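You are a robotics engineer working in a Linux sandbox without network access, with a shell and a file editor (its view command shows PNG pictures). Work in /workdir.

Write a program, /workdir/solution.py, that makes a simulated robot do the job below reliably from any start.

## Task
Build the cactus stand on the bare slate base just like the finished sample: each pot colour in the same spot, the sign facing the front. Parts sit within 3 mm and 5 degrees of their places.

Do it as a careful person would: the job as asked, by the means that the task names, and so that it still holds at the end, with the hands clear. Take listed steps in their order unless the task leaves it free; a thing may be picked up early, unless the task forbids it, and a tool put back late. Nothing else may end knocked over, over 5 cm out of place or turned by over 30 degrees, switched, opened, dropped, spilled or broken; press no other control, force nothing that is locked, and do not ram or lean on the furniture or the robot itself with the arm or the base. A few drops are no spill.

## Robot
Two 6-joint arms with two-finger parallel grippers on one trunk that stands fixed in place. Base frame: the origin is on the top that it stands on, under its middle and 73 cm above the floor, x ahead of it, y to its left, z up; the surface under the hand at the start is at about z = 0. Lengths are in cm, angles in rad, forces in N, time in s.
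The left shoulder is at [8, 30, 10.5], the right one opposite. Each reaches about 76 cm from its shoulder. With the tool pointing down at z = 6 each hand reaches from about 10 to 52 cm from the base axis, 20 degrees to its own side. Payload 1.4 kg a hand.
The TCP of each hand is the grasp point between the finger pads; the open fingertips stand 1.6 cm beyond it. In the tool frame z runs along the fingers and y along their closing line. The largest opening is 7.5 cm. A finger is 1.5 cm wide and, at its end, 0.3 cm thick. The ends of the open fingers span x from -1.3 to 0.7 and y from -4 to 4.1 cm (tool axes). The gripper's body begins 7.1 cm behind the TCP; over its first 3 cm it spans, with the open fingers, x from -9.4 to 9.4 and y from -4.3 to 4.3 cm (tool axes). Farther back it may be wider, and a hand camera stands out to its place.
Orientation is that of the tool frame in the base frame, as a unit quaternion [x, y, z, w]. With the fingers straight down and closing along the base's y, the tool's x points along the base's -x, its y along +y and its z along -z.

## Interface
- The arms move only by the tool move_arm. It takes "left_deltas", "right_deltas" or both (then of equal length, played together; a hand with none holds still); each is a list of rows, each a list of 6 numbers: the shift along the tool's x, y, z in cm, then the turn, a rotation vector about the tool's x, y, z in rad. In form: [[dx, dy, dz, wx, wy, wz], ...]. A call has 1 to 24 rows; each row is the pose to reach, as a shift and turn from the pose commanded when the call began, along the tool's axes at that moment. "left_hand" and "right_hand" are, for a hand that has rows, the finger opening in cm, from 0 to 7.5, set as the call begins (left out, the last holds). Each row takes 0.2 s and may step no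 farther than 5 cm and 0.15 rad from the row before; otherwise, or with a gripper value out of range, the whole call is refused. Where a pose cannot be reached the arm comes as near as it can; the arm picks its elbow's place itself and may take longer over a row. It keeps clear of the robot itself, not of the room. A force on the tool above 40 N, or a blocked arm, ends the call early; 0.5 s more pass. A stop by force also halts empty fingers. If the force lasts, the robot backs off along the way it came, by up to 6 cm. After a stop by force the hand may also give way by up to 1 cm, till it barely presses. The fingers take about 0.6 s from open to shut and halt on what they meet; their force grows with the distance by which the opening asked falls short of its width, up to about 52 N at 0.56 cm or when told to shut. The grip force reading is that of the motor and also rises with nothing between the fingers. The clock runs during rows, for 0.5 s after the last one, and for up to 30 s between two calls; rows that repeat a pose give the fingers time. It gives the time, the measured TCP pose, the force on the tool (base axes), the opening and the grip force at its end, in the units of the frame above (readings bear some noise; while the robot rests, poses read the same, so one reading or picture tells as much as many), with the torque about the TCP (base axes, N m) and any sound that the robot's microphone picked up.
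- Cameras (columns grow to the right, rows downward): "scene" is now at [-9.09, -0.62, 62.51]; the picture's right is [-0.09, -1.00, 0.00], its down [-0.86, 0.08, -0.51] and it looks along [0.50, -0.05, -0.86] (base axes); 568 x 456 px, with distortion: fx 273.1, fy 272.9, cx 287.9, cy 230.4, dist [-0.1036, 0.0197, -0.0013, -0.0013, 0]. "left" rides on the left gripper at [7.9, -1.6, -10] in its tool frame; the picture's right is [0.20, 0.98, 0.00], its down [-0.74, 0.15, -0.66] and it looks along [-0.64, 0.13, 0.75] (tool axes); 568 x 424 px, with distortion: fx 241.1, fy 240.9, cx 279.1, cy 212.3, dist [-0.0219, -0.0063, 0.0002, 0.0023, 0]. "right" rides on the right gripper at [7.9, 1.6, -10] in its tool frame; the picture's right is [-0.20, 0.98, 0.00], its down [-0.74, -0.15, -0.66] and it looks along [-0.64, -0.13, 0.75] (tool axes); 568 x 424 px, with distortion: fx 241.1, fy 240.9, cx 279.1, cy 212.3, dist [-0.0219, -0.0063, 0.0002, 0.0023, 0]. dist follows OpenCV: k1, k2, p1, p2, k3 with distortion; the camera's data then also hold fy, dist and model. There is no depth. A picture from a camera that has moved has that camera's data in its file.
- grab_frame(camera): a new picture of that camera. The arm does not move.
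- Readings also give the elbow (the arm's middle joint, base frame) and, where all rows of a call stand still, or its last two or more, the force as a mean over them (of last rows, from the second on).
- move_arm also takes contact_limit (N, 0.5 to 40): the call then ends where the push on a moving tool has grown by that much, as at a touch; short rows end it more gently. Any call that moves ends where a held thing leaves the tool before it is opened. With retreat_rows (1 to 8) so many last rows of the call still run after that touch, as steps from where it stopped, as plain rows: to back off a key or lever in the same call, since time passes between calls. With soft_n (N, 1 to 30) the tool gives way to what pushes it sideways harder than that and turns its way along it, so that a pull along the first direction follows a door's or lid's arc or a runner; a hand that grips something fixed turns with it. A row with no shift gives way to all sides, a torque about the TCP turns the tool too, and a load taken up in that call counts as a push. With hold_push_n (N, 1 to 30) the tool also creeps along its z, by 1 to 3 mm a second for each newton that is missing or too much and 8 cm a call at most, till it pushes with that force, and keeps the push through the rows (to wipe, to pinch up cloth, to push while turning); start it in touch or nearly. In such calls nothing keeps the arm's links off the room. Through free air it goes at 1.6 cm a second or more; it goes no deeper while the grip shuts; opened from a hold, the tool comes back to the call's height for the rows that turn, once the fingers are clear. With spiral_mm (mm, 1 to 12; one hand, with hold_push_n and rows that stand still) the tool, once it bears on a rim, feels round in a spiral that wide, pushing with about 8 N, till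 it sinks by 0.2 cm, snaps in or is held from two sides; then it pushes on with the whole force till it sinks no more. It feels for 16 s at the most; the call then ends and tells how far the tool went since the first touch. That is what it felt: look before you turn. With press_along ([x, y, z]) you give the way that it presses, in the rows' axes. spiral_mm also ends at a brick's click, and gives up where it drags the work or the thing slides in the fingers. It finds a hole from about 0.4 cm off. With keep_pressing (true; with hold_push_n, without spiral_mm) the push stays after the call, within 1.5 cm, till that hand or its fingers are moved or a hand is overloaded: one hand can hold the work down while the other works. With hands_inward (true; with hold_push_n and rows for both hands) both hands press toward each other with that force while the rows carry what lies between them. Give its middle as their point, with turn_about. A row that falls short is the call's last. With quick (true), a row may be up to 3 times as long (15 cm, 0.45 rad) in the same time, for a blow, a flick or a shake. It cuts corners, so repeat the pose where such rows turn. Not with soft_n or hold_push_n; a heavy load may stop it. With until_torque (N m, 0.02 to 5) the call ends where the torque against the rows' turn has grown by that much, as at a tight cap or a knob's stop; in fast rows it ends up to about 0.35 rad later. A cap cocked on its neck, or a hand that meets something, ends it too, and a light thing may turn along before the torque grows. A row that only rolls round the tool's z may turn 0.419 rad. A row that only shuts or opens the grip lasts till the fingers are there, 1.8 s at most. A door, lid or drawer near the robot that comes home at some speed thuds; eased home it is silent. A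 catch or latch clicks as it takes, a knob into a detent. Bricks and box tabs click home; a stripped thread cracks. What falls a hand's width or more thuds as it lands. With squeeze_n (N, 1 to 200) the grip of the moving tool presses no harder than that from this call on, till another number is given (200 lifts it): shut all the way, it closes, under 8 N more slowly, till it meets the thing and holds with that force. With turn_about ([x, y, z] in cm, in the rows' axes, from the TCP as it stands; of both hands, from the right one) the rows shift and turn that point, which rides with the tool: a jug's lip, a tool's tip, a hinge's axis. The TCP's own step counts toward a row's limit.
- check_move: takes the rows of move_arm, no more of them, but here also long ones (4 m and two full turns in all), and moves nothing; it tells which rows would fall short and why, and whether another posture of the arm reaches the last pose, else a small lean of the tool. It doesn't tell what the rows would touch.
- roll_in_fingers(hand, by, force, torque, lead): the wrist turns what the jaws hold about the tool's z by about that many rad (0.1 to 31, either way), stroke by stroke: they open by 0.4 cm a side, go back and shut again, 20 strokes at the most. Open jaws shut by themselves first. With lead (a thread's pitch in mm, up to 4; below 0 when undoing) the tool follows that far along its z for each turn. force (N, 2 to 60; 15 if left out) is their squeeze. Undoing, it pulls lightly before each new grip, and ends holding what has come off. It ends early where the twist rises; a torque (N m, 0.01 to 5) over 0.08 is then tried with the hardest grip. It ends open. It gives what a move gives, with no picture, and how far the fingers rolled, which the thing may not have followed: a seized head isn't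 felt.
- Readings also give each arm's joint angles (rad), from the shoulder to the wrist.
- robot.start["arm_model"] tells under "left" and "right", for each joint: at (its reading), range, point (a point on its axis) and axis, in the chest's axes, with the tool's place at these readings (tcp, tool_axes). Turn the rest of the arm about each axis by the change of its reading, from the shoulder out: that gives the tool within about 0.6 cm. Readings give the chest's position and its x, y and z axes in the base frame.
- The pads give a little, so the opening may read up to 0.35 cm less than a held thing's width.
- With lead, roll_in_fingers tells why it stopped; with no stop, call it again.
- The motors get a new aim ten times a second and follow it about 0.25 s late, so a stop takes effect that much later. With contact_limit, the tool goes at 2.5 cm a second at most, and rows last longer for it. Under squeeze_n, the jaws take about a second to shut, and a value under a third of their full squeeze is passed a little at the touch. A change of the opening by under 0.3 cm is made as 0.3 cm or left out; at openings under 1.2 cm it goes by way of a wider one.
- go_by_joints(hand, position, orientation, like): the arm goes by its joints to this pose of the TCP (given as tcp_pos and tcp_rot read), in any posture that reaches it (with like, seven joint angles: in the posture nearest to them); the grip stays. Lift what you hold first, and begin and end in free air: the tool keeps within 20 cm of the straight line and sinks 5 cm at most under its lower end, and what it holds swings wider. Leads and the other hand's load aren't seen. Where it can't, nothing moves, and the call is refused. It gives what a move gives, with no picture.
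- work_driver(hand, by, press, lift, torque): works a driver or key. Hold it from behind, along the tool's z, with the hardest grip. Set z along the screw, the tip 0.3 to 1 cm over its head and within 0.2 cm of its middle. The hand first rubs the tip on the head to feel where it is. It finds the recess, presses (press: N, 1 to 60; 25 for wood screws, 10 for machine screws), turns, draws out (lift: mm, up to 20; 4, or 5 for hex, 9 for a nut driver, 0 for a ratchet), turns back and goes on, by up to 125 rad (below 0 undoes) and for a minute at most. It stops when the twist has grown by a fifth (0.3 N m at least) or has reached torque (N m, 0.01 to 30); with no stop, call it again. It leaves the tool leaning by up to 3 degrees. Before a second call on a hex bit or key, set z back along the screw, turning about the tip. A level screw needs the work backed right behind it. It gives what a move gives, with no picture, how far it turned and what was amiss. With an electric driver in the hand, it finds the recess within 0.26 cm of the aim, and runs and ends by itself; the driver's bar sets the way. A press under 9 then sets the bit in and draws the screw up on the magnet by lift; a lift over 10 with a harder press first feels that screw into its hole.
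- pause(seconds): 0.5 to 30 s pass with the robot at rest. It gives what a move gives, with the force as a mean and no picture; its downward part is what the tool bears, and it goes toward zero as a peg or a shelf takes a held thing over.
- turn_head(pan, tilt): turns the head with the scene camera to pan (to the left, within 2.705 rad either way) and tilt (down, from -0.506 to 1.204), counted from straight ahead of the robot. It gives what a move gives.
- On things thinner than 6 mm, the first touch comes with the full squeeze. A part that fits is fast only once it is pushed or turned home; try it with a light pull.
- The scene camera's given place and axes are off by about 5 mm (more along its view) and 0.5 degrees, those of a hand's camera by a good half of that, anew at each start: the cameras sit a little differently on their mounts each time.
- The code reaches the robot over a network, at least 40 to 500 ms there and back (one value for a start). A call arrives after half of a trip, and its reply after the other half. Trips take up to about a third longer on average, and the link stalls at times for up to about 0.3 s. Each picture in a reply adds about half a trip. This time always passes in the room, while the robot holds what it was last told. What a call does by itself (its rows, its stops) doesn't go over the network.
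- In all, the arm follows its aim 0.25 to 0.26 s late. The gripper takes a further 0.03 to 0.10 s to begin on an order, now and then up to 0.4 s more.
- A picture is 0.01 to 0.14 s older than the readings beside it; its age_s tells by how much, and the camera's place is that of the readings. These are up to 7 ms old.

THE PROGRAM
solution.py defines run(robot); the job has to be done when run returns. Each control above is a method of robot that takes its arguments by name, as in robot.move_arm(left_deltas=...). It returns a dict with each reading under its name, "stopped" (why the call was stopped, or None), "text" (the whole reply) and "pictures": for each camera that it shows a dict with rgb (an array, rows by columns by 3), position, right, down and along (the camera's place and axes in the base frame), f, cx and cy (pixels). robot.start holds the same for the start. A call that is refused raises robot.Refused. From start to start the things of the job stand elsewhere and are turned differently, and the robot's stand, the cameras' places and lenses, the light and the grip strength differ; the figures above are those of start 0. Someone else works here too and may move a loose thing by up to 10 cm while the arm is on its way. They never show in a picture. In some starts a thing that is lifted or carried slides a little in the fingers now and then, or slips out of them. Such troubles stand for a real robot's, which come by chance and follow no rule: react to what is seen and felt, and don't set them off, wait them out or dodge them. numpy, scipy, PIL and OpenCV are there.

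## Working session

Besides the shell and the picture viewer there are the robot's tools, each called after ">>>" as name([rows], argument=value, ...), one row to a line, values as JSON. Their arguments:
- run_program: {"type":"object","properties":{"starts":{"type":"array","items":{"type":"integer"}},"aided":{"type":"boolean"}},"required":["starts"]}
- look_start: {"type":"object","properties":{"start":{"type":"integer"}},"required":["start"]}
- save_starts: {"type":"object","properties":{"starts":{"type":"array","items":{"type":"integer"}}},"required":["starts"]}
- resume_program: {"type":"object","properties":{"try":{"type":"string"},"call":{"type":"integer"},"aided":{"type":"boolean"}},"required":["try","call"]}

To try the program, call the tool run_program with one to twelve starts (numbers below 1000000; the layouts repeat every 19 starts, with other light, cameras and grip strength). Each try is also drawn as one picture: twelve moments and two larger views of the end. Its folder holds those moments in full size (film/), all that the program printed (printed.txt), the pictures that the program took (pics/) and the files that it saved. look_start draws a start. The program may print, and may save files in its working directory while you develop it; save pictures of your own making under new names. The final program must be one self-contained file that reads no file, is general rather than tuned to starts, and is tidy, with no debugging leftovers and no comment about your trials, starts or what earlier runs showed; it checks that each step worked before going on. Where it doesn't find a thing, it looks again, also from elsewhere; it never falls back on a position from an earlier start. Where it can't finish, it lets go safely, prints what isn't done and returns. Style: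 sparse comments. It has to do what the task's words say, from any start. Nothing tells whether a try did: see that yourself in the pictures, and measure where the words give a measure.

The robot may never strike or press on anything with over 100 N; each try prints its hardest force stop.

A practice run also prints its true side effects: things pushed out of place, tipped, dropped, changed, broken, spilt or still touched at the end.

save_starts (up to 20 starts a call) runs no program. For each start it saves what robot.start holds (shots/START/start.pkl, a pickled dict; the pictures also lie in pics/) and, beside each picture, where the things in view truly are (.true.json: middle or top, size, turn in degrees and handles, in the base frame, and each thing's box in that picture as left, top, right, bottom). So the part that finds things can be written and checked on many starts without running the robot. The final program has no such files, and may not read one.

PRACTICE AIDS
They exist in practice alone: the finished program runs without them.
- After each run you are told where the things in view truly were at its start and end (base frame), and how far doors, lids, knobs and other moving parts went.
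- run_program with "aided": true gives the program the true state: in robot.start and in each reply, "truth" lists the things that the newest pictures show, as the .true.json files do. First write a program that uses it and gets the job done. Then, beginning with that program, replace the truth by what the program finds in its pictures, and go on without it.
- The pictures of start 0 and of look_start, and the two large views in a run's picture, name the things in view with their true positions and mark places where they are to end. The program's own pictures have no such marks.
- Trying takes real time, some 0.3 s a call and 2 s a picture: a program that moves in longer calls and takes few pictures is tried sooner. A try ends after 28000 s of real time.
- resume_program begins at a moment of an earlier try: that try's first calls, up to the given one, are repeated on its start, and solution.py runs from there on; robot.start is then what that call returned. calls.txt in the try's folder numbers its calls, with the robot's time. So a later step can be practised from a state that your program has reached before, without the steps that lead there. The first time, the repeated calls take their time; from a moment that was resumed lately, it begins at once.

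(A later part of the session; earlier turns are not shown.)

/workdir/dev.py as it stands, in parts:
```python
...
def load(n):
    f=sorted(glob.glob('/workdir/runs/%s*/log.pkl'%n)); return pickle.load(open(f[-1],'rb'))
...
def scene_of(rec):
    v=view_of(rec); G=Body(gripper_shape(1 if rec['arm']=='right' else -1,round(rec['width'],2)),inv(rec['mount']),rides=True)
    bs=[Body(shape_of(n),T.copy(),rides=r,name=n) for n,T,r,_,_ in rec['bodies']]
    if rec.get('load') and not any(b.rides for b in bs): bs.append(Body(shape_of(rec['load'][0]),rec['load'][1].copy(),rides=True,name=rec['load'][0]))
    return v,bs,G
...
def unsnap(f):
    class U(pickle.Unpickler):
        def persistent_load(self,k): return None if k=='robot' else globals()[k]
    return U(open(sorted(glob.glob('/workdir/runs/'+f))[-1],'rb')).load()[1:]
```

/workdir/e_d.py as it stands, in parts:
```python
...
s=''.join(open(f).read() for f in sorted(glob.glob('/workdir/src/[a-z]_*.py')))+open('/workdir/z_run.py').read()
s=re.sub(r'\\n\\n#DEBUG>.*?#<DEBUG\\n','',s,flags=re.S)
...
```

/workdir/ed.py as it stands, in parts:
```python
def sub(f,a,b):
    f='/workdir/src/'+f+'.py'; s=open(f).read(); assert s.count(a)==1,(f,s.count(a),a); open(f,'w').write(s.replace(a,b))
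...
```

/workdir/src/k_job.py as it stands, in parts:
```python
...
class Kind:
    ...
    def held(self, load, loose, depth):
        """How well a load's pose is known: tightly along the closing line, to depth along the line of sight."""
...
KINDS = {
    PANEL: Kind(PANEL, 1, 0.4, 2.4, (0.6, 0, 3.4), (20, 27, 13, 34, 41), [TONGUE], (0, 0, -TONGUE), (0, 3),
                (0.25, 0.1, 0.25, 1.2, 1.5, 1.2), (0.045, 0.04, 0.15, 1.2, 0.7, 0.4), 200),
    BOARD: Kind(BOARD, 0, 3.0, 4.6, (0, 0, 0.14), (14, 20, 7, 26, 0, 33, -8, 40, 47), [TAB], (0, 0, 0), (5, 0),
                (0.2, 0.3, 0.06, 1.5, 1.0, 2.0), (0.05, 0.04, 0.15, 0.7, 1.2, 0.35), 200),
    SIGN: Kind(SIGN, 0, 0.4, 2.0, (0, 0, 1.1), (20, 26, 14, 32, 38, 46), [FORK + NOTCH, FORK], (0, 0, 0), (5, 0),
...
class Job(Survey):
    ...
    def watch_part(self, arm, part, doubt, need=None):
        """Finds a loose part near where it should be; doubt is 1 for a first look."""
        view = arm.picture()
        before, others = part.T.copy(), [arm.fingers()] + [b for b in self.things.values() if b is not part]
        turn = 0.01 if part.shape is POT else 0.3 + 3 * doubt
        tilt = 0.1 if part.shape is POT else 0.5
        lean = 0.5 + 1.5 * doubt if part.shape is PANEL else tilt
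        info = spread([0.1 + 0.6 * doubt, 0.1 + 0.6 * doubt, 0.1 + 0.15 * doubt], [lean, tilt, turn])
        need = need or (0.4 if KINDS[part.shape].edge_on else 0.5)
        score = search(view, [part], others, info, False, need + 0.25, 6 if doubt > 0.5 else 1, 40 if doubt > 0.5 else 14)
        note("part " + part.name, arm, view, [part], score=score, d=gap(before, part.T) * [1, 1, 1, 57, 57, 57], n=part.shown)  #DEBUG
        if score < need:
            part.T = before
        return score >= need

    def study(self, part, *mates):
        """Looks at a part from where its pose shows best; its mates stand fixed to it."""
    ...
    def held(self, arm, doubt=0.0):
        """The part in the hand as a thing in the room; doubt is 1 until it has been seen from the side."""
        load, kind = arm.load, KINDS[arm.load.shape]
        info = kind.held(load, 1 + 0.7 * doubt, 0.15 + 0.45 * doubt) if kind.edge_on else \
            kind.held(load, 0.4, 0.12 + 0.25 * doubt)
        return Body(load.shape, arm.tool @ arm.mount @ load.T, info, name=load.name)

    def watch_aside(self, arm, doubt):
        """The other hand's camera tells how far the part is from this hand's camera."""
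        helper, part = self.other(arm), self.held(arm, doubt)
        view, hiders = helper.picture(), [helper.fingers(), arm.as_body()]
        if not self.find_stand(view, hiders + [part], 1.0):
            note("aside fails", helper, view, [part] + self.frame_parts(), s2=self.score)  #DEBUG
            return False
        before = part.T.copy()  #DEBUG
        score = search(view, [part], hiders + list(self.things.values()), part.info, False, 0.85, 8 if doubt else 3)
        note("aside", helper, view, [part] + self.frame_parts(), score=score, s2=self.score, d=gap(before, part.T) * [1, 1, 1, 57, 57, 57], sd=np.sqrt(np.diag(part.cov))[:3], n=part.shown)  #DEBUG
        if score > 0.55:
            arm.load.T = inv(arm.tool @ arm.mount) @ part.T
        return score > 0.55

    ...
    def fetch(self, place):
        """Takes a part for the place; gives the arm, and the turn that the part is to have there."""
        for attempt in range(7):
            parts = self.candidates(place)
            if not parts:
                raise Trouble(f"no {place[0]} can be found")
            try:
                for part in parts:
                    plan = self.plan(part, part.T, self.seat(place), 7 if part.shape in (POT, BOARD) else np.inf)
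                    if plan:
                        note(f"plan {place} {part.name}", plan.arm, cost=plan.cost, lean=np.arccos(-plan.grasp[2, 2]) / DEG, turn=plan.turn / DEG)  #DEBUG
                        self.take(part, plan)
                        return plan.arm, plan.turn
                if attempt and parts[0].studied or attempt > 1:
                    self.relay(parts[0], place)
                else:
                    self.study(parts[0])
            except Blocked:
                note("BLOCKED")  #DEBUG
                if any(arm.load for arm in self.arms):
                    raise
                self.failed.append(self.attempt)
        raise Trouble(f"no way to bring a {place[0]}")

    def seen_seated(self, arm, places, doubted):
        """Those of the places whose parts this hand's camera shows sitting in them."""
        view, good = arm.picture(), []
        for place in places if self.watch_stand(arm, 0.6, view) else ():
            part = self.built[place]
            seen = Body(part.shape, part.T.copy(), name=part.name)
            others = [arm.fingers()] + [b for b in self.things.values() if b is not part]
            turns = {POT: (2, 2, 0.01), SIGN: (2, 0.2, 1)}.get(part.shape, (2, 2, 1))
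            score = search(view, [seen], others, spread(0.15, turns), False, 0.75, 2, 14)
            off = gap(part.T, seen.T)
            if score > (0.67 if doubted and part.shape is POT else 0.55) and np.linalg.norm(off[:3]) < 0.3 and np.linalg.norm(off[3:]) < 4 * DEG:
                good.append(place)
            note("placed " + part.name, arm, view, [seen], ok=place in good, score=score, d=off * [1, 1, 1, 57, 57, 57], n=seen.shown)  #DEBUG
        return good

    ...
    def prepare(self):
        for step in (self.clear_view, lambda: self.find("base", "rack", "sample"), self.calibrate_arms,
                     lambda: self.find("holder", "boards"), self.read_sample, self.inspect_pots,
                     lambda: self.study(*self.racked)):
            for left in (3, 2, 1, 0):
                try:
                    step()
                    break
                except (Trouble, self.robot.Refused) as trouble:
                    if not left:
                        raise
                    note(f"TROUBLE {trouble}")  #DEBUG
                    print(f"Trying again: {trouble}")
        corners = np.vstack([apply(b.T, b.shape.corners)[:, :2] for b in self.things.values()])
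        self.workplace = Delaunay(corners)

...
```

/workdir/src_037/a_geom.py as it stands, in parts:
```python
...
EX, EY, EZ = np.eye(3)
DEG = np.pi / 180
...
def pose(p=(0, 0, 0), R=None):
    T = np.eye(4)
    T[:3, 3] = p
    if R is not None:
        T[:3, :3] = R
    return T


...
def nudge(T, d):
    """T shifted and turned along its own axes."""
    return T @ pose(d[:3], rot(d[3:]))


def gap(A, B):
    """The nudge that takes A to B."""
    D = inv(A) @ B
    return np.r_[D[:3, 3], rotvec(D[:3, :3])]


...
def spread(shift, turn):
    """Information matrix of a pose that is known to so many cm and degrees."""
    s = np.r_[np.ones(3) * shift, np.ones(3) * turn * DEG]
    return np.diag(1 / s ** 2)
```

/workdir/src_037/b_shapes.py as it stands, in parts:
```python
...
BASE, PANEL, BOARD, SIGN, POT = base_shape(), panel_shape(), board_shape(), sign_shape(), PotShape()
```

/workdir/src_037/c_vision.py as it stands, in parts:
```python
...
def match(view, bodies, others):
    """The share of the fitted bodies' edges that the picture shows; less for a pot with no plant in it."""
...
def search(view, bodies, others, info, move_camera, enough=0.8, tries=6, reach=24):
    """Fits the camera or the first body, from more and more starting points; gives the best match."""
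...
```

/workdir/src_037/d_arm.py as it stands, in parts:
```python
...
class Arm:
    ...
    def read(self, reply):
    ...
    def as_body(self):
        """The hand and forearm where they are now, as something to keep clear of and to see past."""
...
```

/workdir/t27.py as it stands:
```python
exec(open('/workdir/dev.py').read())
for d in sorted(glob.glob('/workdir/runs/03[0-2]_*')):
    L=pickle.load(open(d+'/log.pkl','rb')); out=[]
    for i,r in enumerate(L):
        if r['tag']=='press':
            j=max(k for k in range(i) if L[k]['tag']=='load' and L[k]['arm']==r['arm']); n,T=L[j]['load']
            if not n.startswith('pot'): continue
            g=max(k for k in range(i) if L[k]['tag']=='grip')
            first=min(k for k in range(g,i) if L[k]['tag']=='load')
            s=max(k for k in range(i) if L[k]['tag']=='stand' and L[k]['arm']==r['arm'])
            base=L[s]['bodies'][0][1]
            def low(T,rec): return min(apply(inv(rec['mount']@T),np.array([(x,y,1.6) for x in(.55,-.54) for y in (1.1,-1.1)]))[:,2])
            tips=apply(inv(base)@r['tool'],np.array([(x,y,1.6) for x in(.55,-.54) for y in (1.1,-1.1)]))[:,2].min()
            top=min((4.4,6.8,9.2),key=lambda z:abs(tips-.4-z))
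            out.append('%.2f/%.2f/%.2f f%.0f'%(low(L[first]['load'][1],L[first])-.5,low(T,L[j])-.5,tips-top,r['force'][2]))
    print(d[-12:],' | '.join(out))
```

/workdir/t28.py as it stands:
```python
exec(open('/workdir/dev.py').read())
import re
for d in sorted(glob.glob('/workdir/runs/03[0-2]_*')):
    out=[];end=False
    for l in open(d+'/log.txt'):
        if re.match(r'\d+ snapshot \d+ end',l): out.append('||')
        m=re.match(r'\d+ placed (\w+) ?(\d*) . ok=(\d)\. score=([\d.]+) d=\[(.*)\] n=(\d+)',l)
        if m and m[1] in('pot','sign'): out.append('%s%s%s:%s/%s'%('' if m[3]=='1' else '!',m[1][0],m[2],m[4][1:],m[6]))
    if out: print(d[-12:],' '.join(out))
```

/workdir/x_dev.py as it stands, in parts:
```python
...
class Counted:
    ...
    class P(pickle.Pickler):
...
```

View /workdir/tmp/a.png

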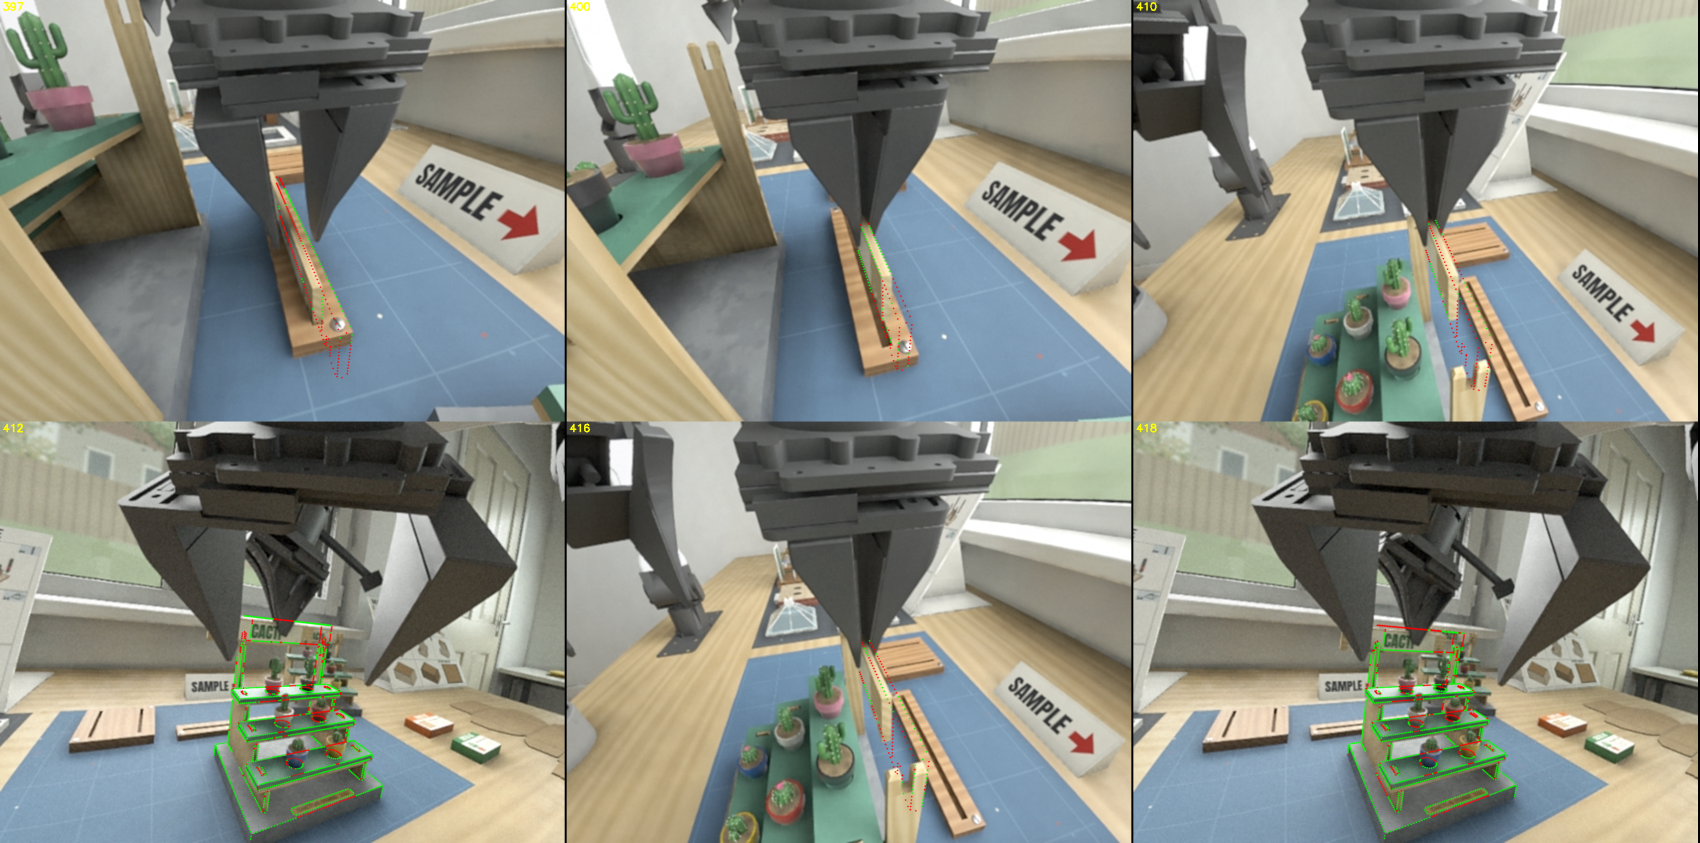

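```bash
cd /workdir && grep "survey\|stayed\|TROUBLE" runs/037_start138/log.txt | cut -c1-330 | head -5; cat > t31.py <<'E'
import re,glob
for d in sorted(glob.glob('/workdir/runs/03[0-7]_*/log.txt')):
    out=[];on=False;n=0
    for l in open(d):
        if re.match(r'\d+ snapshot \d+ sign',l): on=True
        if not on: continue
        t=l.split()[1]
        if t in('part','load','aside') and 'fails' not in l:
            sc=re.search(r'score=(\S+)',l)[1]; dd=re.search(r' d=\[(\S+)\]',l)[1].split(',')
            out.append('%s%s%s(%s)'%(l.split()[0]+':' if not out else '',t[0],sc[1:],dd[1] if t!='load' else ''))
            if len(out)>=9: break
    if out: print(d[-19:-8],' '.join(out).replace('()',''))
E
python t31.py
```

```text
0 survey  things=[('panel 1', 43.8, 8.7, -1), ('panel 2', 43.7, 3.8, -1), ('rack', 43.8, 6.2, -1), ('holder', 41.5, -8.0, -1), ('sign', 41.5, -8.0, -1), ('base', 29.9, -11.5, 0), ('sample', 48.0, -27.5, -18), ('board 3', 9.5, -7.5, 9), ('board 4', 24.5, 5.0, 18), ('board 5', 33.8, 5.0, -12), ('pot 6', 13.5, -20.8, 0), ('pot 7', 
9 stayed  score=0.97 d=[-0.04,-0.,-0.,0.,0.,0.16]
18 stayed  score=0.95 d=[-0.04,0.01,-0.,0.,0.,0.02]
601 TROUBLE not seen in its place: sign 
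603 survey  things=[('rack', 45.0, 6.8, 0), ('holder', 41.5, -8.0, -1), ('base', 30.1, -11.4, 0), ('sample', 48.3, -27.8, -16), ('panel 1', 30.6, -5.6, 0), ('panel 2', 30.7, -17.2, 0), ('board 3', 26.7, -11.5, 0), ('board 5', 29.9, -11.5, 0), ('board 4', 33.1, -11.4, 0), ('pot 6', 33.1, -9.0, -30), ('pot 9', 33.1, -13.9, 0), ('p
30_start105 382:p.81(-0.97) p.81(-0.09) p.81(0.02) l.44 l.4 a.83(1.18) l.67 a.75(-0.12) l.59
30_start107 414:p.68(-0.11) p.64(-0.08) p.79(-0.09) l.72 l.74 a.73(0.12) l.81 a.9(0.23) l.83
30_start110 404:p.92(-0.07) p.96(-0.15) p.78(0.11) l.74 l.68 a.77(0.28) l.81 a.75(-0.1) l.7
30_start111 491:p.94(-0.15) p.92(-0.16) p.92(0.01) l.88 l.81 a.81(0.14) l.85 a.94(-0.) l.85
030_start96 440:p.66(-0.94) p.69(-0.) p.43(-0.1) l.66 l.46 a.78(1.67) l.62 a.78(-0.09) l.4
31_start101 420:p.95(-0.52) p.73(0.3) p.87(-0.07) l.62 l.64 a.68(0.26) l.82 a.9(-0.01) l.66
31_start102 457:p.94(0.1) p.96(-0.12) p.92(-0.06) l.79 l.86 a.9(0.14) l.83 a.8(0.04) l.86
31_start104 393:p.95(-0.29) p.93(0.13) p.84(-0.03) l.87 l.7 a.8(0.13) l.72 a.71(0.04) l.56
32_start112 535:p.96(-0.11) p.94(-0.07) p.89(-0.03) l.84 l.86 a.85(-0.03) l.68 a.92(0.14) l.74
32_start113 396:p.95(0.12) p.95(-0.15) p.87(-0.) l.92 l.66 a.89(0.27) l.56 a.92(-0.07) l.75
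32_start125 393:p.95(-0.62) p.7(0.27) p.84(-0.07) l.7 l.54 a.88(0.27) l.62 a.9(0.1) l.63
32_start128 362:p.95(-0.21) p.92(-0.04) p.82(0.06) l.89 l.7 a.83(0.23) l.78 a.69(-0.03) l.74
37_start133 425:p.92(-0.27) p.91(-0.1) p.89(0.02) l.94 l.92 a.88(0.26) l.85 a.84(-0.12) l.91
37_start135 381:p.94(0.04) p.57(-0.06) p.94(-0.13) l.87 l.82 a.73(0.03) l.82 a.8(0.03) l.75
37_start136 384:p.9(-0.12) p.92(0.04) p.87(-0.03) l.87 l.83 a.96(0.37) l.81 a.63(-0.03) l.71
37_start138 394:p.78(-1.5) p.75(-0.12) p.48(-0.19) l.52 l.4 a.61(-0.8) l.4 a.75(0.05) l.4
37_start139 401:p.7(-0.08) p.71(-0.08) p.92(-0.12) l.62 l.64 a.83(0.28) l.79 a.96(-0.02) l.67
37_start140 446:p.94(-0.08) p.92(-0.22) p.88(0.07) l.77 l.78 a.9(0.1) l.83 a.82(0.02) l.82
37_start141 387:p.95(-0.3) p.91(0.09) p.83(0.04) l.56 l.65 a.9(0.34) l.64 a.85(0.07) l.61
37_start144 400:p.92(-0.33) p.86(0.03) p.85(-0.04) l.84 l.68 a.92(0.33) l.72 a.89(0.07) l.79
37_start146 389:p.86(0.26) p.95(-0.3) p.91(0.07) l.57 l.75 a.78(0.05) l.84 a.79(-0.09) l.88
37_start147 386:p.95(-0.26) p.93(0.03) p.89(-0.03) l.9 l.76 a.79(0.24) l.71 a.74(-0.08) l.69
37_start148 372:p.97(0.09) p.96(-0.04) p.93(-0.05) l.83 l.86 a.8(0.18) l.83 a.88(0.07) l.88
37_start150 505:p.81(-0.18) p.91(0.01) p.91(-0.03) l.73 l.74 a.85(-0.26) l.66 a.84(0.19) l.74
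```

```bash
cd /workdir && cat > t32.py <<'E'
exec(open('/workdir/dev.py').read())
offs=np.arange(-2,4.1,1.0)
for d in sys.argv[1:]:
    L=load(d); i0=[i for i,r in enumerate(L) if r['tag'].startswith('snapshot') and r['tag'].strip().endswith('sign')][0]
    job,ex=unsnap(d+'*/snap_*_sign.pkl')
    parts=[i for i in range(i0,len(L)) if L[i]['tag']=='part sign'][:3]
    for i in parts:
        v,bs,G=scene_of(L[i]); b=bs[0]; T0=b.T.copy(); others=[G]+[x for x in job.things.values() if x.shape is not SIGN]
        res=[]; t=time.time()
        for o in offs:
            b.T=nudge(T0,[0,o,0,0,0,0]); doubt=.45
            info = spread([0.1 + 0.6 * doubt, 0.1 + 0.6 * doubt, 0.1 + 0.15 * doubt], [.5, .5, .3+3*doubt])
            s=search(v,[b],others,info,False,.9,1,24); res.append('%.2f@%.1f'%(s,gap(T0,b.T)[1]))
        print(d,i,'was %.2f'%L[i]['kw']['score'],' '.join(res),'%.1fs'%(time.time()-t))
E
python t32.py 037_start138 030_start105 030_start96 030_start107 037_start139 031_start101 037_start150 037_start135 032_start125
```

```text
037_start138 394 was 0.78 0.84@-1.8 0.82@-0.8 0.79@-0.0 0.84@0.7 0.92@1.5 0.87@2.9 0.85@4.0 1.3s
037_start138 395 was 0.75 0.67@-2.2 0.66@-0.3 0.72@-0.3 0.83@0.5 0.94@1.6 0.90@3.0 0.86@3.9 1.0s
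037_start138 397 was 0.48 0.42@-2.2 0.36@-1.0 0.49@0.0 0.53@1.3 0.51@1.8 0.49@2.6 0.50@3.4 1.5s
030_start105 382 was 0.81 0.88@-1.8 0.88@-0.9 0.82@-0.2 0.90@0.8 0.87@1.5 0.86@3.2 0.83@4.2 1.2s
030_start105 383 was 0.81 0.75@-2.5 0.72@-0.9 0.80@-0.0 0.92@0.8 0.86@1.7 0.81@2.7 0.77@4.1 1.5s
030_start105 385 was 0.81 0.47@-2.0 0.50@-0.9 0.80@0.0 0.94@0.9 0.59@1.7 0.59@2.2 0.52@4.1 1.2s
030_start96 440 was 0.66 0.66@-2.1 0.65@-0.5 0.65@-0.0 0.85@1.2 0.85@1.3 0.73@2.4 0.68@3.5 2.0s
030_start96 441 was 0.69 0.53@-1.9 0.53@-1.0 0.69@-0.0 0.85@1.1 0.87@1.2 0.76@3.0 0.70@4.1 2.1s
030_start96 443 was 0.43 0.43@-2.4 0.39@-0.8 0.43@-0.0 0.49@1.0 0.45@2.4 0.43@2.8 0.42@3.7 1.7s
030_start107 414 was 0.68 0.91@-1.8 0.89@-1.1 0.90@0.1 0.92@0.2 0.92@0.4 0.68@2.1 0.61@3.7 1.3s
030_start107 415 was 0.64 0.50@-2.6 0.64@-0.0 0.74@0.2 0.78@0.6 0.75@1.0 0.68@3.6 0.66@4.3 1.3s
030_start107 417 was 0.79 0.45@-2.1 0.86@-0.1 0.90@0.1 0.91@0.3 0.81@1.8 0.82@2.6 0.77@3.3 0.9s
037_start139 401 was 0.70 0.94@-1.8 0.95@-1.1 0.93@-0.1 0.90@0.3 0.85@1.1 0.62@3.3 0.60@4.4 1.3s
037_start139 402 was 0.71 0.55@-2.0 0.58@-1.2 0.70@-0.0 0.70@0.4 0.57@1.9 0.73@3.4 0.77@4.4 1.3s
037_start139 404 was 0.92 0.69@-1.6 0.70@-0.8 0.95@0.0 0.98@0.2 0.85@1.6 0.85@2.6 0.78@3.9 1.3s
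031_start101 420 was 0.95 0.93@-2.0 0.96@-1.0 0.94@-0.1 0.95@0.6 0.85@1.2 0.72@2.6 0.68@3.7 1.4s
031_start101 421 was 0.73 0.56@-2.9 0.66@-1.4 0.71@-0.1 0.74@0.3 0.68@1.9 0.67@2.6 0.65@3.8 1.7s
031_start101 423 was 0.87 0.77@-2.3 0.74@-1.0 0.88@0.1 0.89@0.2 0.77@1.7 0.81@2.4 0.71@3.7 1.9s
037_start150 505 was 0.81 0.79@-1.8 0.73@-0.9 0.80@-0.0 0.78@0.4 0.74@1.7 0.64@3.0 0.59@4.2 2.5s
037_start150 506 was 0.91 0.78@-1.6 0.85@-0.9 0.93@0.0 0.94@0.1 0.77@1.9 0.64@3.1 0.61@4.4 1.8s
037_start150 508 was 0.91 0.70@-2.1 0.83@-1.0 0.93@0.0 0.93@0.1 0.75@1.9 0.66@3.0 0.69@3.8 1.4s
037_start135 381 was 0.94 0.93@-1.8 0.91@-1.1 0.94@-0.0 0.92@0.1 0.80@0.8 0.61@3.1 0.61@3.5 1.1s
037_start135 382 was 0.57 0.49@-2.1 0.48@-1.3 0.58@-0.1 0.61@1.3 0.60@1.7 0.60@3.4 0.52@3.9 1.5s
037_start135 384 was 0.94 0.58@-2.0 0.78@-0.9 0.94@0.0 0.96@0.1 0.95@0.2 0.85@2.0 0.85@3.7 2.0s
032_start125 393 was 0.95 0.95@-1.7 0.95@-1.0 0.96@-0.1 0.92@0.9 0.87@1.3 0.72@2.5 0.62@4.1 1.1s
032_start125 394 was 0.70 0.63@-1.9 0.63@-1.3 0.74@0.1 0.70@0.8 0.75@1.7 0.72@3.1 0.72@4.2 1.3s
032_start125 396 was 0.84 0.76@-1.8 0.73@-1.0 0.93@0.2 0.93@0.3 0.90@1.9 0.91@2.2 0.80@3.8 1.6s
```

```bash
cd /workdir && cat > t33.py <<'E'
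exec(open('/workdir/dev.py').read())
offs=[0,1.3,-1.3,2.6,-2.6]
for d in sys.argv[1:]:
    L=load(d); i0=[i for i,r in enumerate(L) if r['tag'].startswith('snapshot') and r['tag'].strip().endswith('sign')][0]
    f=[f for f in sorted(glob.glob('runs/'+d+'*/snap_*_hover.pkl')) if f>glob.glob('runs/'+d+'*/snap_*_sign.pkl')[0]][0]
    job,ex=unsnap(f[5:]); P=ex['P']; arm=P.arm
    i=[i for i in range(i0,len(L)) if L[i]['tag']=='aside'][0]
    j=max(k for k in range(i) if L[k]['tag']=='load'); arm.load.T=L[j]['load'][1]
    v,bs,G=scene_of(L[i]); part=job.held(arm,1); T0=part.T.copy(); info=part.info
    others=[G,arm.as_body()]+list(job.things.values()); res=[]; t=time.time()
    for o in offs:
        part.T=nudge(T0,[0,o,0,0,0,0])
        s=search(v,[part],others,info,False,.85,3); res.append('%.2f@%.1f,%.1f'%(s,*gap(T0,part.T)[1:3]))
    print(d,i,'was %.2f'%L[i]['kw']['score'],' '.join(res),'%.1fs'%(time.time()-t))
E
python t33.py 037_start138 030_start105 030_start96 030_start107 037_start139 031_start101 037_start150 037_start135 032_start125 037_start146 037_start147 031_start104 030_start110
```

```text
037_start138 403 was 0.61 0.61@-0.8,0.4 0.85@2.1,-0.1 0.53@-1.9,0.4 0.75@2.1,0.0 0.52@-2.9,0.4 2.1s
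030_start105 391 was 0.83 0.80@1.0,-0.5 0.85@1.2,-0.3 0.48@-0.8,-0.0 0.73@2.9,-0.3 0.51@-2.9,0.1 2.6s
030_start96 449 was 0.78 0.78@1.7,0.1 0.86@1.7,0.2 0.49@-1.6,0.2 0.89@1.8,0.3 0.49@-2.8,0.2 2.4s
030_start107 423 was 0.73 0.73@0.1,0.0 0.74@0.1,0.0 0.71@0.1,0.0 0.70@1.9,0.0 0.59@-1.8,0.1 2.3s
037_start139 410 was 0.83 0.83@0.3,0.1 0.83@0.3,0.1 0.82@0.3,0.1 0.85@0.3,0.1 0.53@-2.7,0.1 2.9s
031_start101 429 was 0.68 0.67@0.3,-0.2 0.67@0.3,-0.2 0.68@0.3,-0.2 0.59@2.0,-0.1 0.55@-1.5,-0.2 2.5s
037_start150 514 was 0.85 0.85@-0.3,-0.4 0.64@1.4,-0.4 0.85@-0.3,-0.4 0.59@3.0,-0.4 0.53@-3.0,-0.0 3.2s
037_start135 390 was 0.73 0.73@0.0,-0.1 0.78@0.1,-0.0 0.72@0.0,-0.1 0.58@1.9,0.0 0.58@-1.8,0.1 3.5s
032_start125 402 was 0.88 0.88@0.3,-0.1 0.90@0.3,-0.0 0.89@0.2,-0.1 0.73@2.3,-0.0 0.74@-2.3,-0.1 2.0s
037_start146 398 was 0.78 0.78@0.0,-0.1 0.56@1.2,-0.1 0.70@-1.1,-0.1 0.56@2.7,-0.0 0.68@-2.7,-0.1 2.9s
037_start147 395 was 0.79 0.79@0.2,-0.3 0.60@1.4,-0.3 0.77@0.2,-0.3 0.54@2.1,0.1 0.56@-1.6,-0.3 3.5s
031_start104 402 was 0.80 0.80@0.1,-0.1 0.77@0.2,-0.1 0.77@0.1,-0.1 0.57@2.7,-0.1 0.60@-3.0,0.4 2.7s
030_start110 413 was 0.77 0.77@0.3,-0.1 0.83@0.3,-0.1 0.54@-1.7,0.3 0.62@2.6,0.1 0.49@-1.7,-0.0 2.5s
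```

```bash
cd /workdir && grep -H "placed sign" runs/037_*/log.txt runs/03[12]_*/log.txt | grep -v 138 | sed 's/runs.//;s/.log.txt//' | cut -c1-130; python - <<'E'
import re,glob
for d in sorted(glob.glob('/workdir/runs/03[1-7]_*/log.txt')):
    out=[];on=False
    for l in open(d):
        if re.match(r'\d+ snapshot \d+ panel',l): on=True
        if on and l.split()[1]=='aside' and 'fails' not in l:
            sc=re.search(r'score=(\S+)',l)[1]; dd=re.search(r' d=\[(\S+)\]',l)[1].split(',')
            out.append('%s(%s,%s)'%(sc,dd[0],dd[2])); on=False
    print(d[-16:-8],*out,end=' | ')
E
```

```text
037_start133:467 placed sign r ok=1. score=0.84 d=[-0.,-0.11,0.02,0.52,0.08,0.01] n=182.
037_start133:476 placed sign r ok=1. score=0.86 d=[0.16,-0.06,-0.1,-0.5,-0.11,-0.58] n=210.
037_start135:431 placed sign r ok=1. score=0.91 d=[-0.01,-0.03,0.05,-0.15,-0.04,0.02] n=157.
037_start135:440 placed sign r ok=1. score=0.73 d=[0.1,-0.02,-0.06,0.24,-0.03,0.43] n=204.
037_start136:427 placed sign r ok=1. score=0.79 d=[-0.02,-0.07,0.05,1.09,0.07,0.] n=165.
037_start136:436 placed sign r ok=1. score=0.83 d=[-0.03,-0.01,0.04,-0.22,-0.,-0.06] n=217.
037_start139:435 placed sign r ok=1. score=0.96 d=[-0.01,-0.02,0.07,0.27,-0.04,0.06] n=189.
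037_start139:444 placed sign r ok=1. score=0.98 d=[0.09,-0.11,-0.05,-0.83,-0.14,-0.83] n=218.
037_start140:492 placed sign r ok=1. score=0.76 d=[0.01,0.,0.07,1.55,-0.01,-0.2] n=179.
037_start140:501 placed sign r ok=1. score=0.67 d=[0.04,-0.03,-0.06,-1.1,-0.03,0.26] n=210.
037_start141:430 placed sign r ok=1. score=0.96 d=[0.,-0.04,0.01,0.17,-0.03,-0.03] n=185.
037_start141:439 placed sign r ok=1. score=0.89 d=[0.12,-0.23,-0.06,-0.94,-0.1,-1.29] n=216.
037_start144:461 placed sign r ok=1. score=0.85 d=[0.,0.03,-0.01,0.16,-0.08,0.05] n=208.
037_start144:470 placed sign r ok=1. score=0.91 d=[0.,0.02,-0.01,0.42,-0.06,0.1] n=179.
037_start146:431 placed sign r ok=1. score=0.69 d=[0.02,-0.08,0.07,1.18,0.01,-0.45] n=162.
037_start146:440 placed sign r ok=1. score=0.8 d=[0.06,-0.22,-0.04,-1.04,-0.1,-1.1] n=210.
037_start147:435 placed sign r ok=1. score=0.85 d=[-0.,-0.11,-0.03,0.81,0.06,0.1] n=187.
037_start147:444 placed sign r ok=0. score=0.87 d=[0.2,-0.26,-0.14,-0.18,-0.12,0.01] n=215.
037_start147:446 placed sign r ok=0. score=0.9 d=[0.26,-0.09,-0.16,0.03,-0.13,0.03] n=237.
037_start147:448 placed sign r ok=0. score=0.83 d=[-0.16,-0.21,0.16,-0.05,-0.1,0.11] n=245.
037_start147:450 placed sign r ok=0. score=0.48 d=[-0.06,-0.27,0.02,-0.08,-0.,-0.55] n=191.
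037_start147:498 placed sign r ok=1. score=0.8 d=[-0.,-0.07,-0.02,0.4,0.05,0.02] n=159.
037_start147:507 placed sign r ok=1. score=0.86 d=[0.2,-0.08,-0.14,-0.56,-0.12,-0.41] n=214.
037_start148:415 placed sign r ok=1. score=0.87 d=[0.,-0.06,-0.09,1.17,-0.08,0.14] n=172.
037_start148:424 placed sign r ok=0. score=0.89 d=[0.14,-0.34,-0.08,-1.07,-0.18,-1.43] n=219.
037_start148:426 placed sign r ok=1. score=0.91 d=[0.05,-0.2,-0.04,-1.05,-0.27,-0.96] n=246.
037_start150:547 placed sign r ok=1. score=0.9 d=[-0.01,-0.04,0.07,0.65,-0.02,0.01] n=179.
037_start150:556 placed sign r ok=1. score=0.84 d=[0.01,-0.04,0.04,-0.24,-0.08,0.38] n=179.
031_start101:475 placed sign r ok=1. score=0.88 d=[-0.01,-0.04,0.07,0.15,0.03,0.01] n=179.
031_start101:484 placed sign r ok=1. score=0.88 d=[0.22,-0.04,-0.16,-0.15,-0.13,-0.33] n=210.
031_start102:496 placed sign r ok=1. score=0.79 d=[-0.01,-0.05,0.,0.48,-0.02,0.] n=168.
031_start102:505 placed sign r ok=1. score=0.92 d=[0.11,-0.14,-0.06,-0.89,-0.17,-1.05] n=208.
031_start104:446 placed sign r ok=1. score=0.83 d=[0.02,-0.11,-0.04,1.22,-0.07,0.05] n=173.
031_start104:455 placed sign r ok=0. score=0.86 d=[0.22,-0.21,-0.13,0.03,-0.1,0.14] n=207.
031_start104:457 placed sign r ok=1. score=0.9 d=[0.01,-0.2,-0.,-0.4,-0.19,-0.56] n=250.
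032_start112:570 placed sign r ok=0. score=0.8 d=[0.03,-0.3,-0.12,2.51,-0.13,0.33] n=164.
032_start112:572 placed sign r ok=1. score=0.6 d=[-0.05,-0.,0.,-0.06,-0.,-0.4] n=185.
032_start112:581 placed sign r ok=1. score=0.88 d=[0.11,-0.05,-0.05,-0.89,-0.14,-1.23] n=213.
032_start113:450 placed sign r ok=1. score=0.79 d=[0.01,-0.1,-0.02,1.14,-0.03,0.11] n=175.
032_start113:459 placed sign r ok=1. score=0.94 d=[0.03,-0.27,-0.01,-0.59,-0.12,-0.66] n=206.
032_start125:438 placed sign r ok=1. score=0.89 d=[-0.01,0.,0.03,0.18,-0.01,0.06] n=180.
032_start125:447 placed sign r ok=1. score=0.87 d=[0.2,-0.,-0.14,0.36,-0.1,0.4] n=207.
032_start128:402 placed sign r ok=1. score=0.86 d=[0.,-0.1,0.02,0.57,0.02,-0.03] n=203.
032_start128:411 placed sign r ok=1. score=0.83 d=[0.11,-0.16,-0.07,0.31,-0.06,0.36] n=207.
start101 0.75(0.06,0.05) 0.8(-0.15,-0.09) | start102 0.8(-0.,-0.11) 0.74(0.23,0.03) | start104 0.75(-0.07,-0.) 0.72(0.09,-0.12) | start112 | start112 0.8(-0.12,0.02) 0.86(0.2,-0.06) | start113 0.86(0.16,-0.17) 0.68(0.07,-0.07) | start125 0.77(0.24,-0.05) 0.76(-0.04,-0.1) | start128 0.83(0.09,-0.15) 0.87(-0.06,-0.29) | start133 0.84(0.01,0.02) 0.82(0.24,-0.19) | start135 0.84(0.11,-0.12) 0.87(0.1,-0.1) | start136 0.75(0.09,-0.02) 0.81(0.2,-0.23) | start138 0.73(0.06,-0.12) 0.77(0.12,-0.11) | start139 0.76(0.1,-0.1) 0.82(0.15,-0.32) | start140 0.84(0.05,0.04) 0.91(0.08,-0.15) | start141 0.74(0.05,0.1) 0.69(-0.69,-0.42) | start144 0.75(0.08,-0.06) 0.8(-0.02,-0.15) | start146 0.8(-0.1,-0.29) 0.88(0.3,0.21) | start147 0.83(0.16,-0.11) 0.85(0.14,-0.25) | start148 0.84(-0.01,0.19) 0.72(0.2,-0.2) | start150 0.7(-0.03,-0.06) 0.84(0.11,-0.23) | 
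```

```bash
cd /workdir && python - <<'E'
from ed import *
sub('k_job','''        info = spread([0.1 + 0.6 * doubt, 0.1 + 0.6 * doubt, 0.1 + 0.15 * doubt], [lean, tilt, turn])
''','''        along = 0.1 + (0.15 if part.shape is SIGN and part.studied else 0.6) * doubt
        info = spread([0.1 + 0.6 * doubt, along, 0.1 + 0.15 * doubt], [lean, tilt, turn])
''')
sub('k_job','''        before = part.T.copy()  #DEBUG
        score = search(view, [part], hiders + list(self.things.values()), part.info, False, 0.85, 8 if doubt else 3)
''','''        before, info, found = part.T, part.info, []
        for along in (0, 1.3, -1.3, 2.6, -2.6) if doubt and part.shape is SIGN else (0,):
            part.T = before @ pose(along * EY)
            score = search(view, [part], hiders + list(self.things.values()), info, False, 0.85,
                           8 if doubt and not along else 3)
            found.append((score - 0.03 * abs(along), part.T))
        score, part.T = max(found, key=lambda f: f[0])
''')
sub('k_job','''            try:
                for part in parts:
''','''            try:
                if KINDS[parts[0].shape].edge_on and not parts[0].studied:
                    self.study(parts[0])
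                for part in parts:
''')
sub('k_job','''                     lambda: self.study(*self.racked)):''','''                     lambda: self.study(*self.racked), lambda: self.study(self.things["sign"], self.things["holder"])):''')
sub('k_job','''            if score > (0.67 if doubted and part.shape is POT else 0.55) and np.linalg.norm(off[:3]) < 0.3 and np.linalg.norm(off[3:]) < 4 * DEG:
''','''            if score > (0.67 if doubted and part.shape is POT else 0.55) and \\
                    np.linalg.norm(off[:3] / [0.55, 0.55, 0.32]) < 1 and np.linalg.norm(off[3:]) < 4 * DEG:
''')
E
grep -n "def study" -A 12 src/k_job.py; grep -h "TROUBLE\|BLOCKED\|SHORT\|STOP\|aside fails" runs/037_*/log.txt | cut -d' ' -f2-9 | sort | uniq -c; for d in runs/037_*; do echo $d $(grep -c " aligned" $d/log.txt) $(grep -c " tap" $d/log.txt) $(grep " grip " $d/log.txt | grep -o "w=[0-9.]*" | tr '\n' ' '); done
```

```text
165:    def study(self, part, *mates):
166-        """Looks at a part from where its pose shows best; its mates stand fixed to it."""
167-        tried, before = [], part.T
168-        for _ in range(3):
169-            arm = self.look_over([part], (20, 26), tried)
170-            part.studied = bool(arm) and self.watch_part(arm, part, 1.0, 0.6)
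171-            if part.studied:
172-                shift = flat_pose(*part.T[:2, 3], yaw_of(part.T)) @ inv(flat_pose(*before[:2, 3], yaw_of(before)))
173-                for b in mates:
174-                    b.T, b.studied = shift @ b.T, True
175-                return
176-
177-    def take(self, part, plan):
      5 BLOCKED 
      1 SHORT l text=left hand would fall short: row
      3 SHORT r text=right hand would fall short: row
      1 TROUBLE not seen in its place: sign 
      1 TROUBLE the board 4 isn't where it was
      1 TROUBLE the left hand's camera doesn't find the
      1 TROUBLE the pot 10 isn't where it was
      2 TROUBLE the pot 11 isn't where it was
      1 TROUBLE the pot 7 isn't where it was
      2 TROUBLE the sign doesn't go in 
      1 TROUBLE the sign has shifted in the fingers
      2 TROUBLE the sign isn't where it was 
      3 TROUBLE the stand isn't where it was 
runs/037_start133 13 17 w=0.34 w=0.34 w=2.89 w=2.89 w=2.93 w=2.89 w=1.94 w=1.94 w=1.94 w=1.94 w=1.9 w=1.9 w=0.3
runs/037_start135 13 15 w=0.32 w=0.35 w=2.9 w=2.9 w=2.9 w=1.91 w=1.93 w=1.93 w=1.91 w=1.93 w=1.91 w=0.3
runs/037_start136 13 18 w=0.32 w=0.32 w=2.92 w=2.89 w=2.89 w=1.92 w=1.92 w=1.92 w=1.92 w=1.92 w=1.92 w=0.3
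runs/037_start138 52 122 w=0.33 w=0.36 w=2.88 w=2.91 w=2.88 w=1.92 w=1.92 w=1.92 w=1.92 w=1.92 w=1.92 w=0.3 w=0.3
runs/037_start139 14 25 w=0.33 w=0.33 w=2.91 w=2.91 w=2.91 w=1.92 w=1.92 w=1.92 w=1.92 w=1.92 w=1.92 w=0.33
runs/037_start140 16 29 w=0.32 w=0.32 w=2.9 w=2.9 w=2.9 w=1.93 w=1.93 w=1.93 w=1.93 w=1.93 w=1.93 w=0.28
runs/037_start141 14 18 w=0.34 w=0.33 w=2.89 w=2.89 w=2.9 w=1.92 w=1.92 w=1.92 w=1.92 w=1.92 w=1.92 w=0.3
runs/037_start144 14 19 w=0.34 w=0.34 w=2.91 w=2.88 w=2.91 w=1.9 w=1.9 w=1.9 w=1.9 w=1.93 w=1.93 w=1.93 w=0.31
runs/037_start146 14 18 w=0.34 w=0.34 w=2.91 w=2.91 w=2.91 w=1.92 w=1.92 w=1.92 w=1.92 w=1.92 w=1.92 w=0.31
runs/037_start147 15 21 w=0.32 w=0.32 w=2.9 w=2.9 w=2.9 w=1.91 w=1.91 w=1.91 w=1.91 w=1.91 w=1.94 w=1.91 w=0.29 w=0.32
runs/037_start148 13 20 w=0.33 w=0.34 w=2.9 w=2.9 w=2.9 w=1.92 w=1.93 w=1.92 w=1.93 w=1.92 w=1.93 w=0.3
runs/037_start150 17 35 w=0.32 w=0.32 w=2.9 w=2.9 w=2.9 w=2.9 w=1.93 w=1.93 w=1.93 w=1.93 w=1.93 w=1.93 w=1.91 w=0.29
```

```bash
cd /workdir && sed -i "s#'/workdir/runs/03\[0-2\]_\*'#'/workdir/runs/'+sys.argv[1]+'_*'#" t27.py t28.py && python t27.py 037 && python t28.py 037 | cut -c1-260
```

```text
037_start133 0.64/0.69/0.71 f7 | 0.61/0.46/0.46 f3 | 0.59/0.62/0.80 f7 | 0.49/0.39/0.45 f3 | 0.63/0.64/0.72 f6 | 0.73/0.83/0.74 f5
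037_start135 0.57/0.60/0.51 f8 | 0.66/0.66/0.71 f4 | 0.56/0.68/0.68 f8 | 0.71/0.73/0.74 f6 | 0.52/0.45/0.44 f5 | 0.54/0.61/0.64 f6
037_start136 0.46/0.40/0.41 f7 | 0.62/0.58/0.65 f3 | 0.65/0.77/0.79 f6 | 0.78/0.82/0.86 f4 | 0.58/0.43/0.40 f6 | 0.76/0.82/0.86 f5
037_start138 0.99/0.87/0.94 f5 | 0.77/0.68/0.71 f6 | 0.63/0.70/0.82 f4 | 0.58/0.62/0.67 f6 | 0.71/0.57/0.66 f2 | 0.59/0.64/0.63 f8
037_start139 0.61/0.73/0.68 f3 | 0.56/0.61/0.57 f4 | 0.70/1.02/1.00 f7 | 0.67/0.65/0.70 f7 | 0.78/0.58/0.53 f7 | 0.71/0.71/0.73 f6
037_start140 0.66/0.82/0.83 f6 | 0.74/0.75/0.77 f5 | 0.57/0.69/0.78 f4 | 0.76/0.85/0.87 f5 | 0.72/0.63/0.68 f3 | 0.66/0.82/0.82 f5
037_start141 0.86/1.00/1.06 f7 | 0.63/0.58/0.61 f6 | 0.81/0.88/0.95 f6 | 0.64/0.63/0.64 f7 | 0.74/0.79/0.78 f6 | 0.70/0.70/0.72 f6
037_start144 0.51/0.71/0.76 f6 | 0.65/0.69/0.70 f6 | 0.59/0.81/0.78 f8 | 0.66/0.51/0.42 f6 | 0.67/0.74/0.75 f4 | 0.62/0.64/0.50 f4
037_start146 0.60/0.65/0.65 f7 | 0.76/0.71/0.75 f7 | 0.72/1.05/1.07 f4 | 0.55/0.52/0.47 f6 | 0.71/0.76/0.76 f2 | 0.64/0.75/0.69 f4
037_start147 0.59/0.64/0.65 f7 | 0.70/0.70/0.69 f5 | 0.75/0.88/0.88 f6 | 0.70/0.75/0.78 f6 | 0.67/0.74/0.74 f7 | 0.75/0.81/0.79 f5
037_start148 0.64/0.68/0.70 f10 | 0.68/0.65/0.66 f6 | 0.65/0.78/0.81 f6 | 0.59/0.57/0.54 f6 | 0.70/0.70/0.73 f6 | 0.74/0.80/0.80 f5
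037_start150 0.78/0.81/0.85 f5 | 0.70/0.76/0.74 f5 | 0.69/0.91/0.89 f6 | 0.55/0.47/0.99 f2 | 0.55/0.48/0.49 f9 | 0.70/0.81/0.82 f6 | 0.87/0.83/0.92 f6
037_start133 p8:.89/103 p6:.95/113 p13:.85/105 p7:.91/106 p11:.91/102 p9:.91/106 s:.84/182 || p8:.78/98 p6:.88/98 p13:.89/101 p7:.8/91 p11:.78/92 p9:.71/92 s:.86/210
037_start135 p8:.92/108 p7:.93/107 p9:.95/109 p6:.84/103 p10:.77/105 p11:.87/111 s:.91/157 || p8:.82/105 p7:.88/101 p9:.89/102 p6:.8/90 p10:.77/94 p11:.85/103 s:.73/204
037_start136 p12:.84/108 p11:.92/106 p6:.76/94 p8:.82/101 p10:.8/104 p9:.73/95 s:.79/165 || p12:.82/102 p11:.89/101 p6:.74/94 p8:.71/87 p10:.61/82 p9:.74/92 s:.83/217
037_start138 p6:.83/103 p9:.96/112 p7:.92/106 p10:.9/106 p11:.82/108 p8:.87/106 !s:.33/218 !s:.35/235 !s:.45/207
037_start139 p9:.98/112 p7:.94/109 p11:.97/109 p6:.95/111 p8:.86/108 p10:.96/112 s:.96/189 || p9:.82/104 p7:.91/102 p11:.88/104 p6:.85/94 p8:.68/88 p10:.93/107 s:.98/218
037_start140 p9:.95/112 p7:.93/107 p6:.93/108 p11:.82/105 p10:.85/101 p8:.88/109 s:.76/179 || p9:.8/106 p7:.78/97 p6:.87/104 p11:.74/95 p10:.7/91 p8:.82/94 s:.67/210
037_start141 p7:.93/108 p8:.93/107 p11:.96/112 p6:.94/111 p10:.87/114 p9:.88/111 s:.96/185 || p7:.86/106 p8:.8/99 p11:.9/106 p6:.85/94 p10:.91/93 p9:.73/96 s:.89/216
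037_start144 p6:.96/112 p7:.92/105 p9:.88/102 p8:.91/112 p10:.79/107 p12:.84/109 s:.85/208 || p6:.87/100 p7:.72/96 p9:.78/96 p8:.85/101 p10:.87/98 p12:.89/91 s:.91/179
037_start146 p7:.96/112 p5:.93/110 p10:.92/106 p6:.92/109 p9:.85/105 p8:.89/108 s:.69/162 || p7:.66/95 p5:.88/97 p10:.86/102 p6:.82/94 p9:.68/88 p8:.76/93 s:.8/210
037_start147 p7:.95/113 p8:.93/109 p11:.93/109 p6:.82/106 p10:.77/104 p9:.88/105 s:.85/187 || p7:.74/103 p8:.88/97 p11:.9/98 p6:.81/95 p10:.78/90 p9:.72/98 !s:.87/215 !s:.9/237 !s:.83/245 !s:.48/191 s:.8/159 || p7:.69/96 p8:.87/95 p11:.89/99 p6:.73/89 p10:.6/8
037_start148 p11:.8/92 p6:.95/110 p7:.96/112 p9:.95/111 p10:.93/111 p8:.95/113 s:.87/172 || p11:.82/102 p6:.79/95 p7:.88/106 p9:.8/97 p10:.67/89 p8:.87/103 !s:.89/219 s:.91/246
037_start150 p14:.95/114 p6:.96/111 p10:.97/113 p7:.75/100 p8:.86/112 p9:.93/113 s:.9/179 || p14:.76/106 p6:.86/100 p10:.85/108 p7:.85/105 p8:.87/103 p9:.92/99 s:.84/179
```

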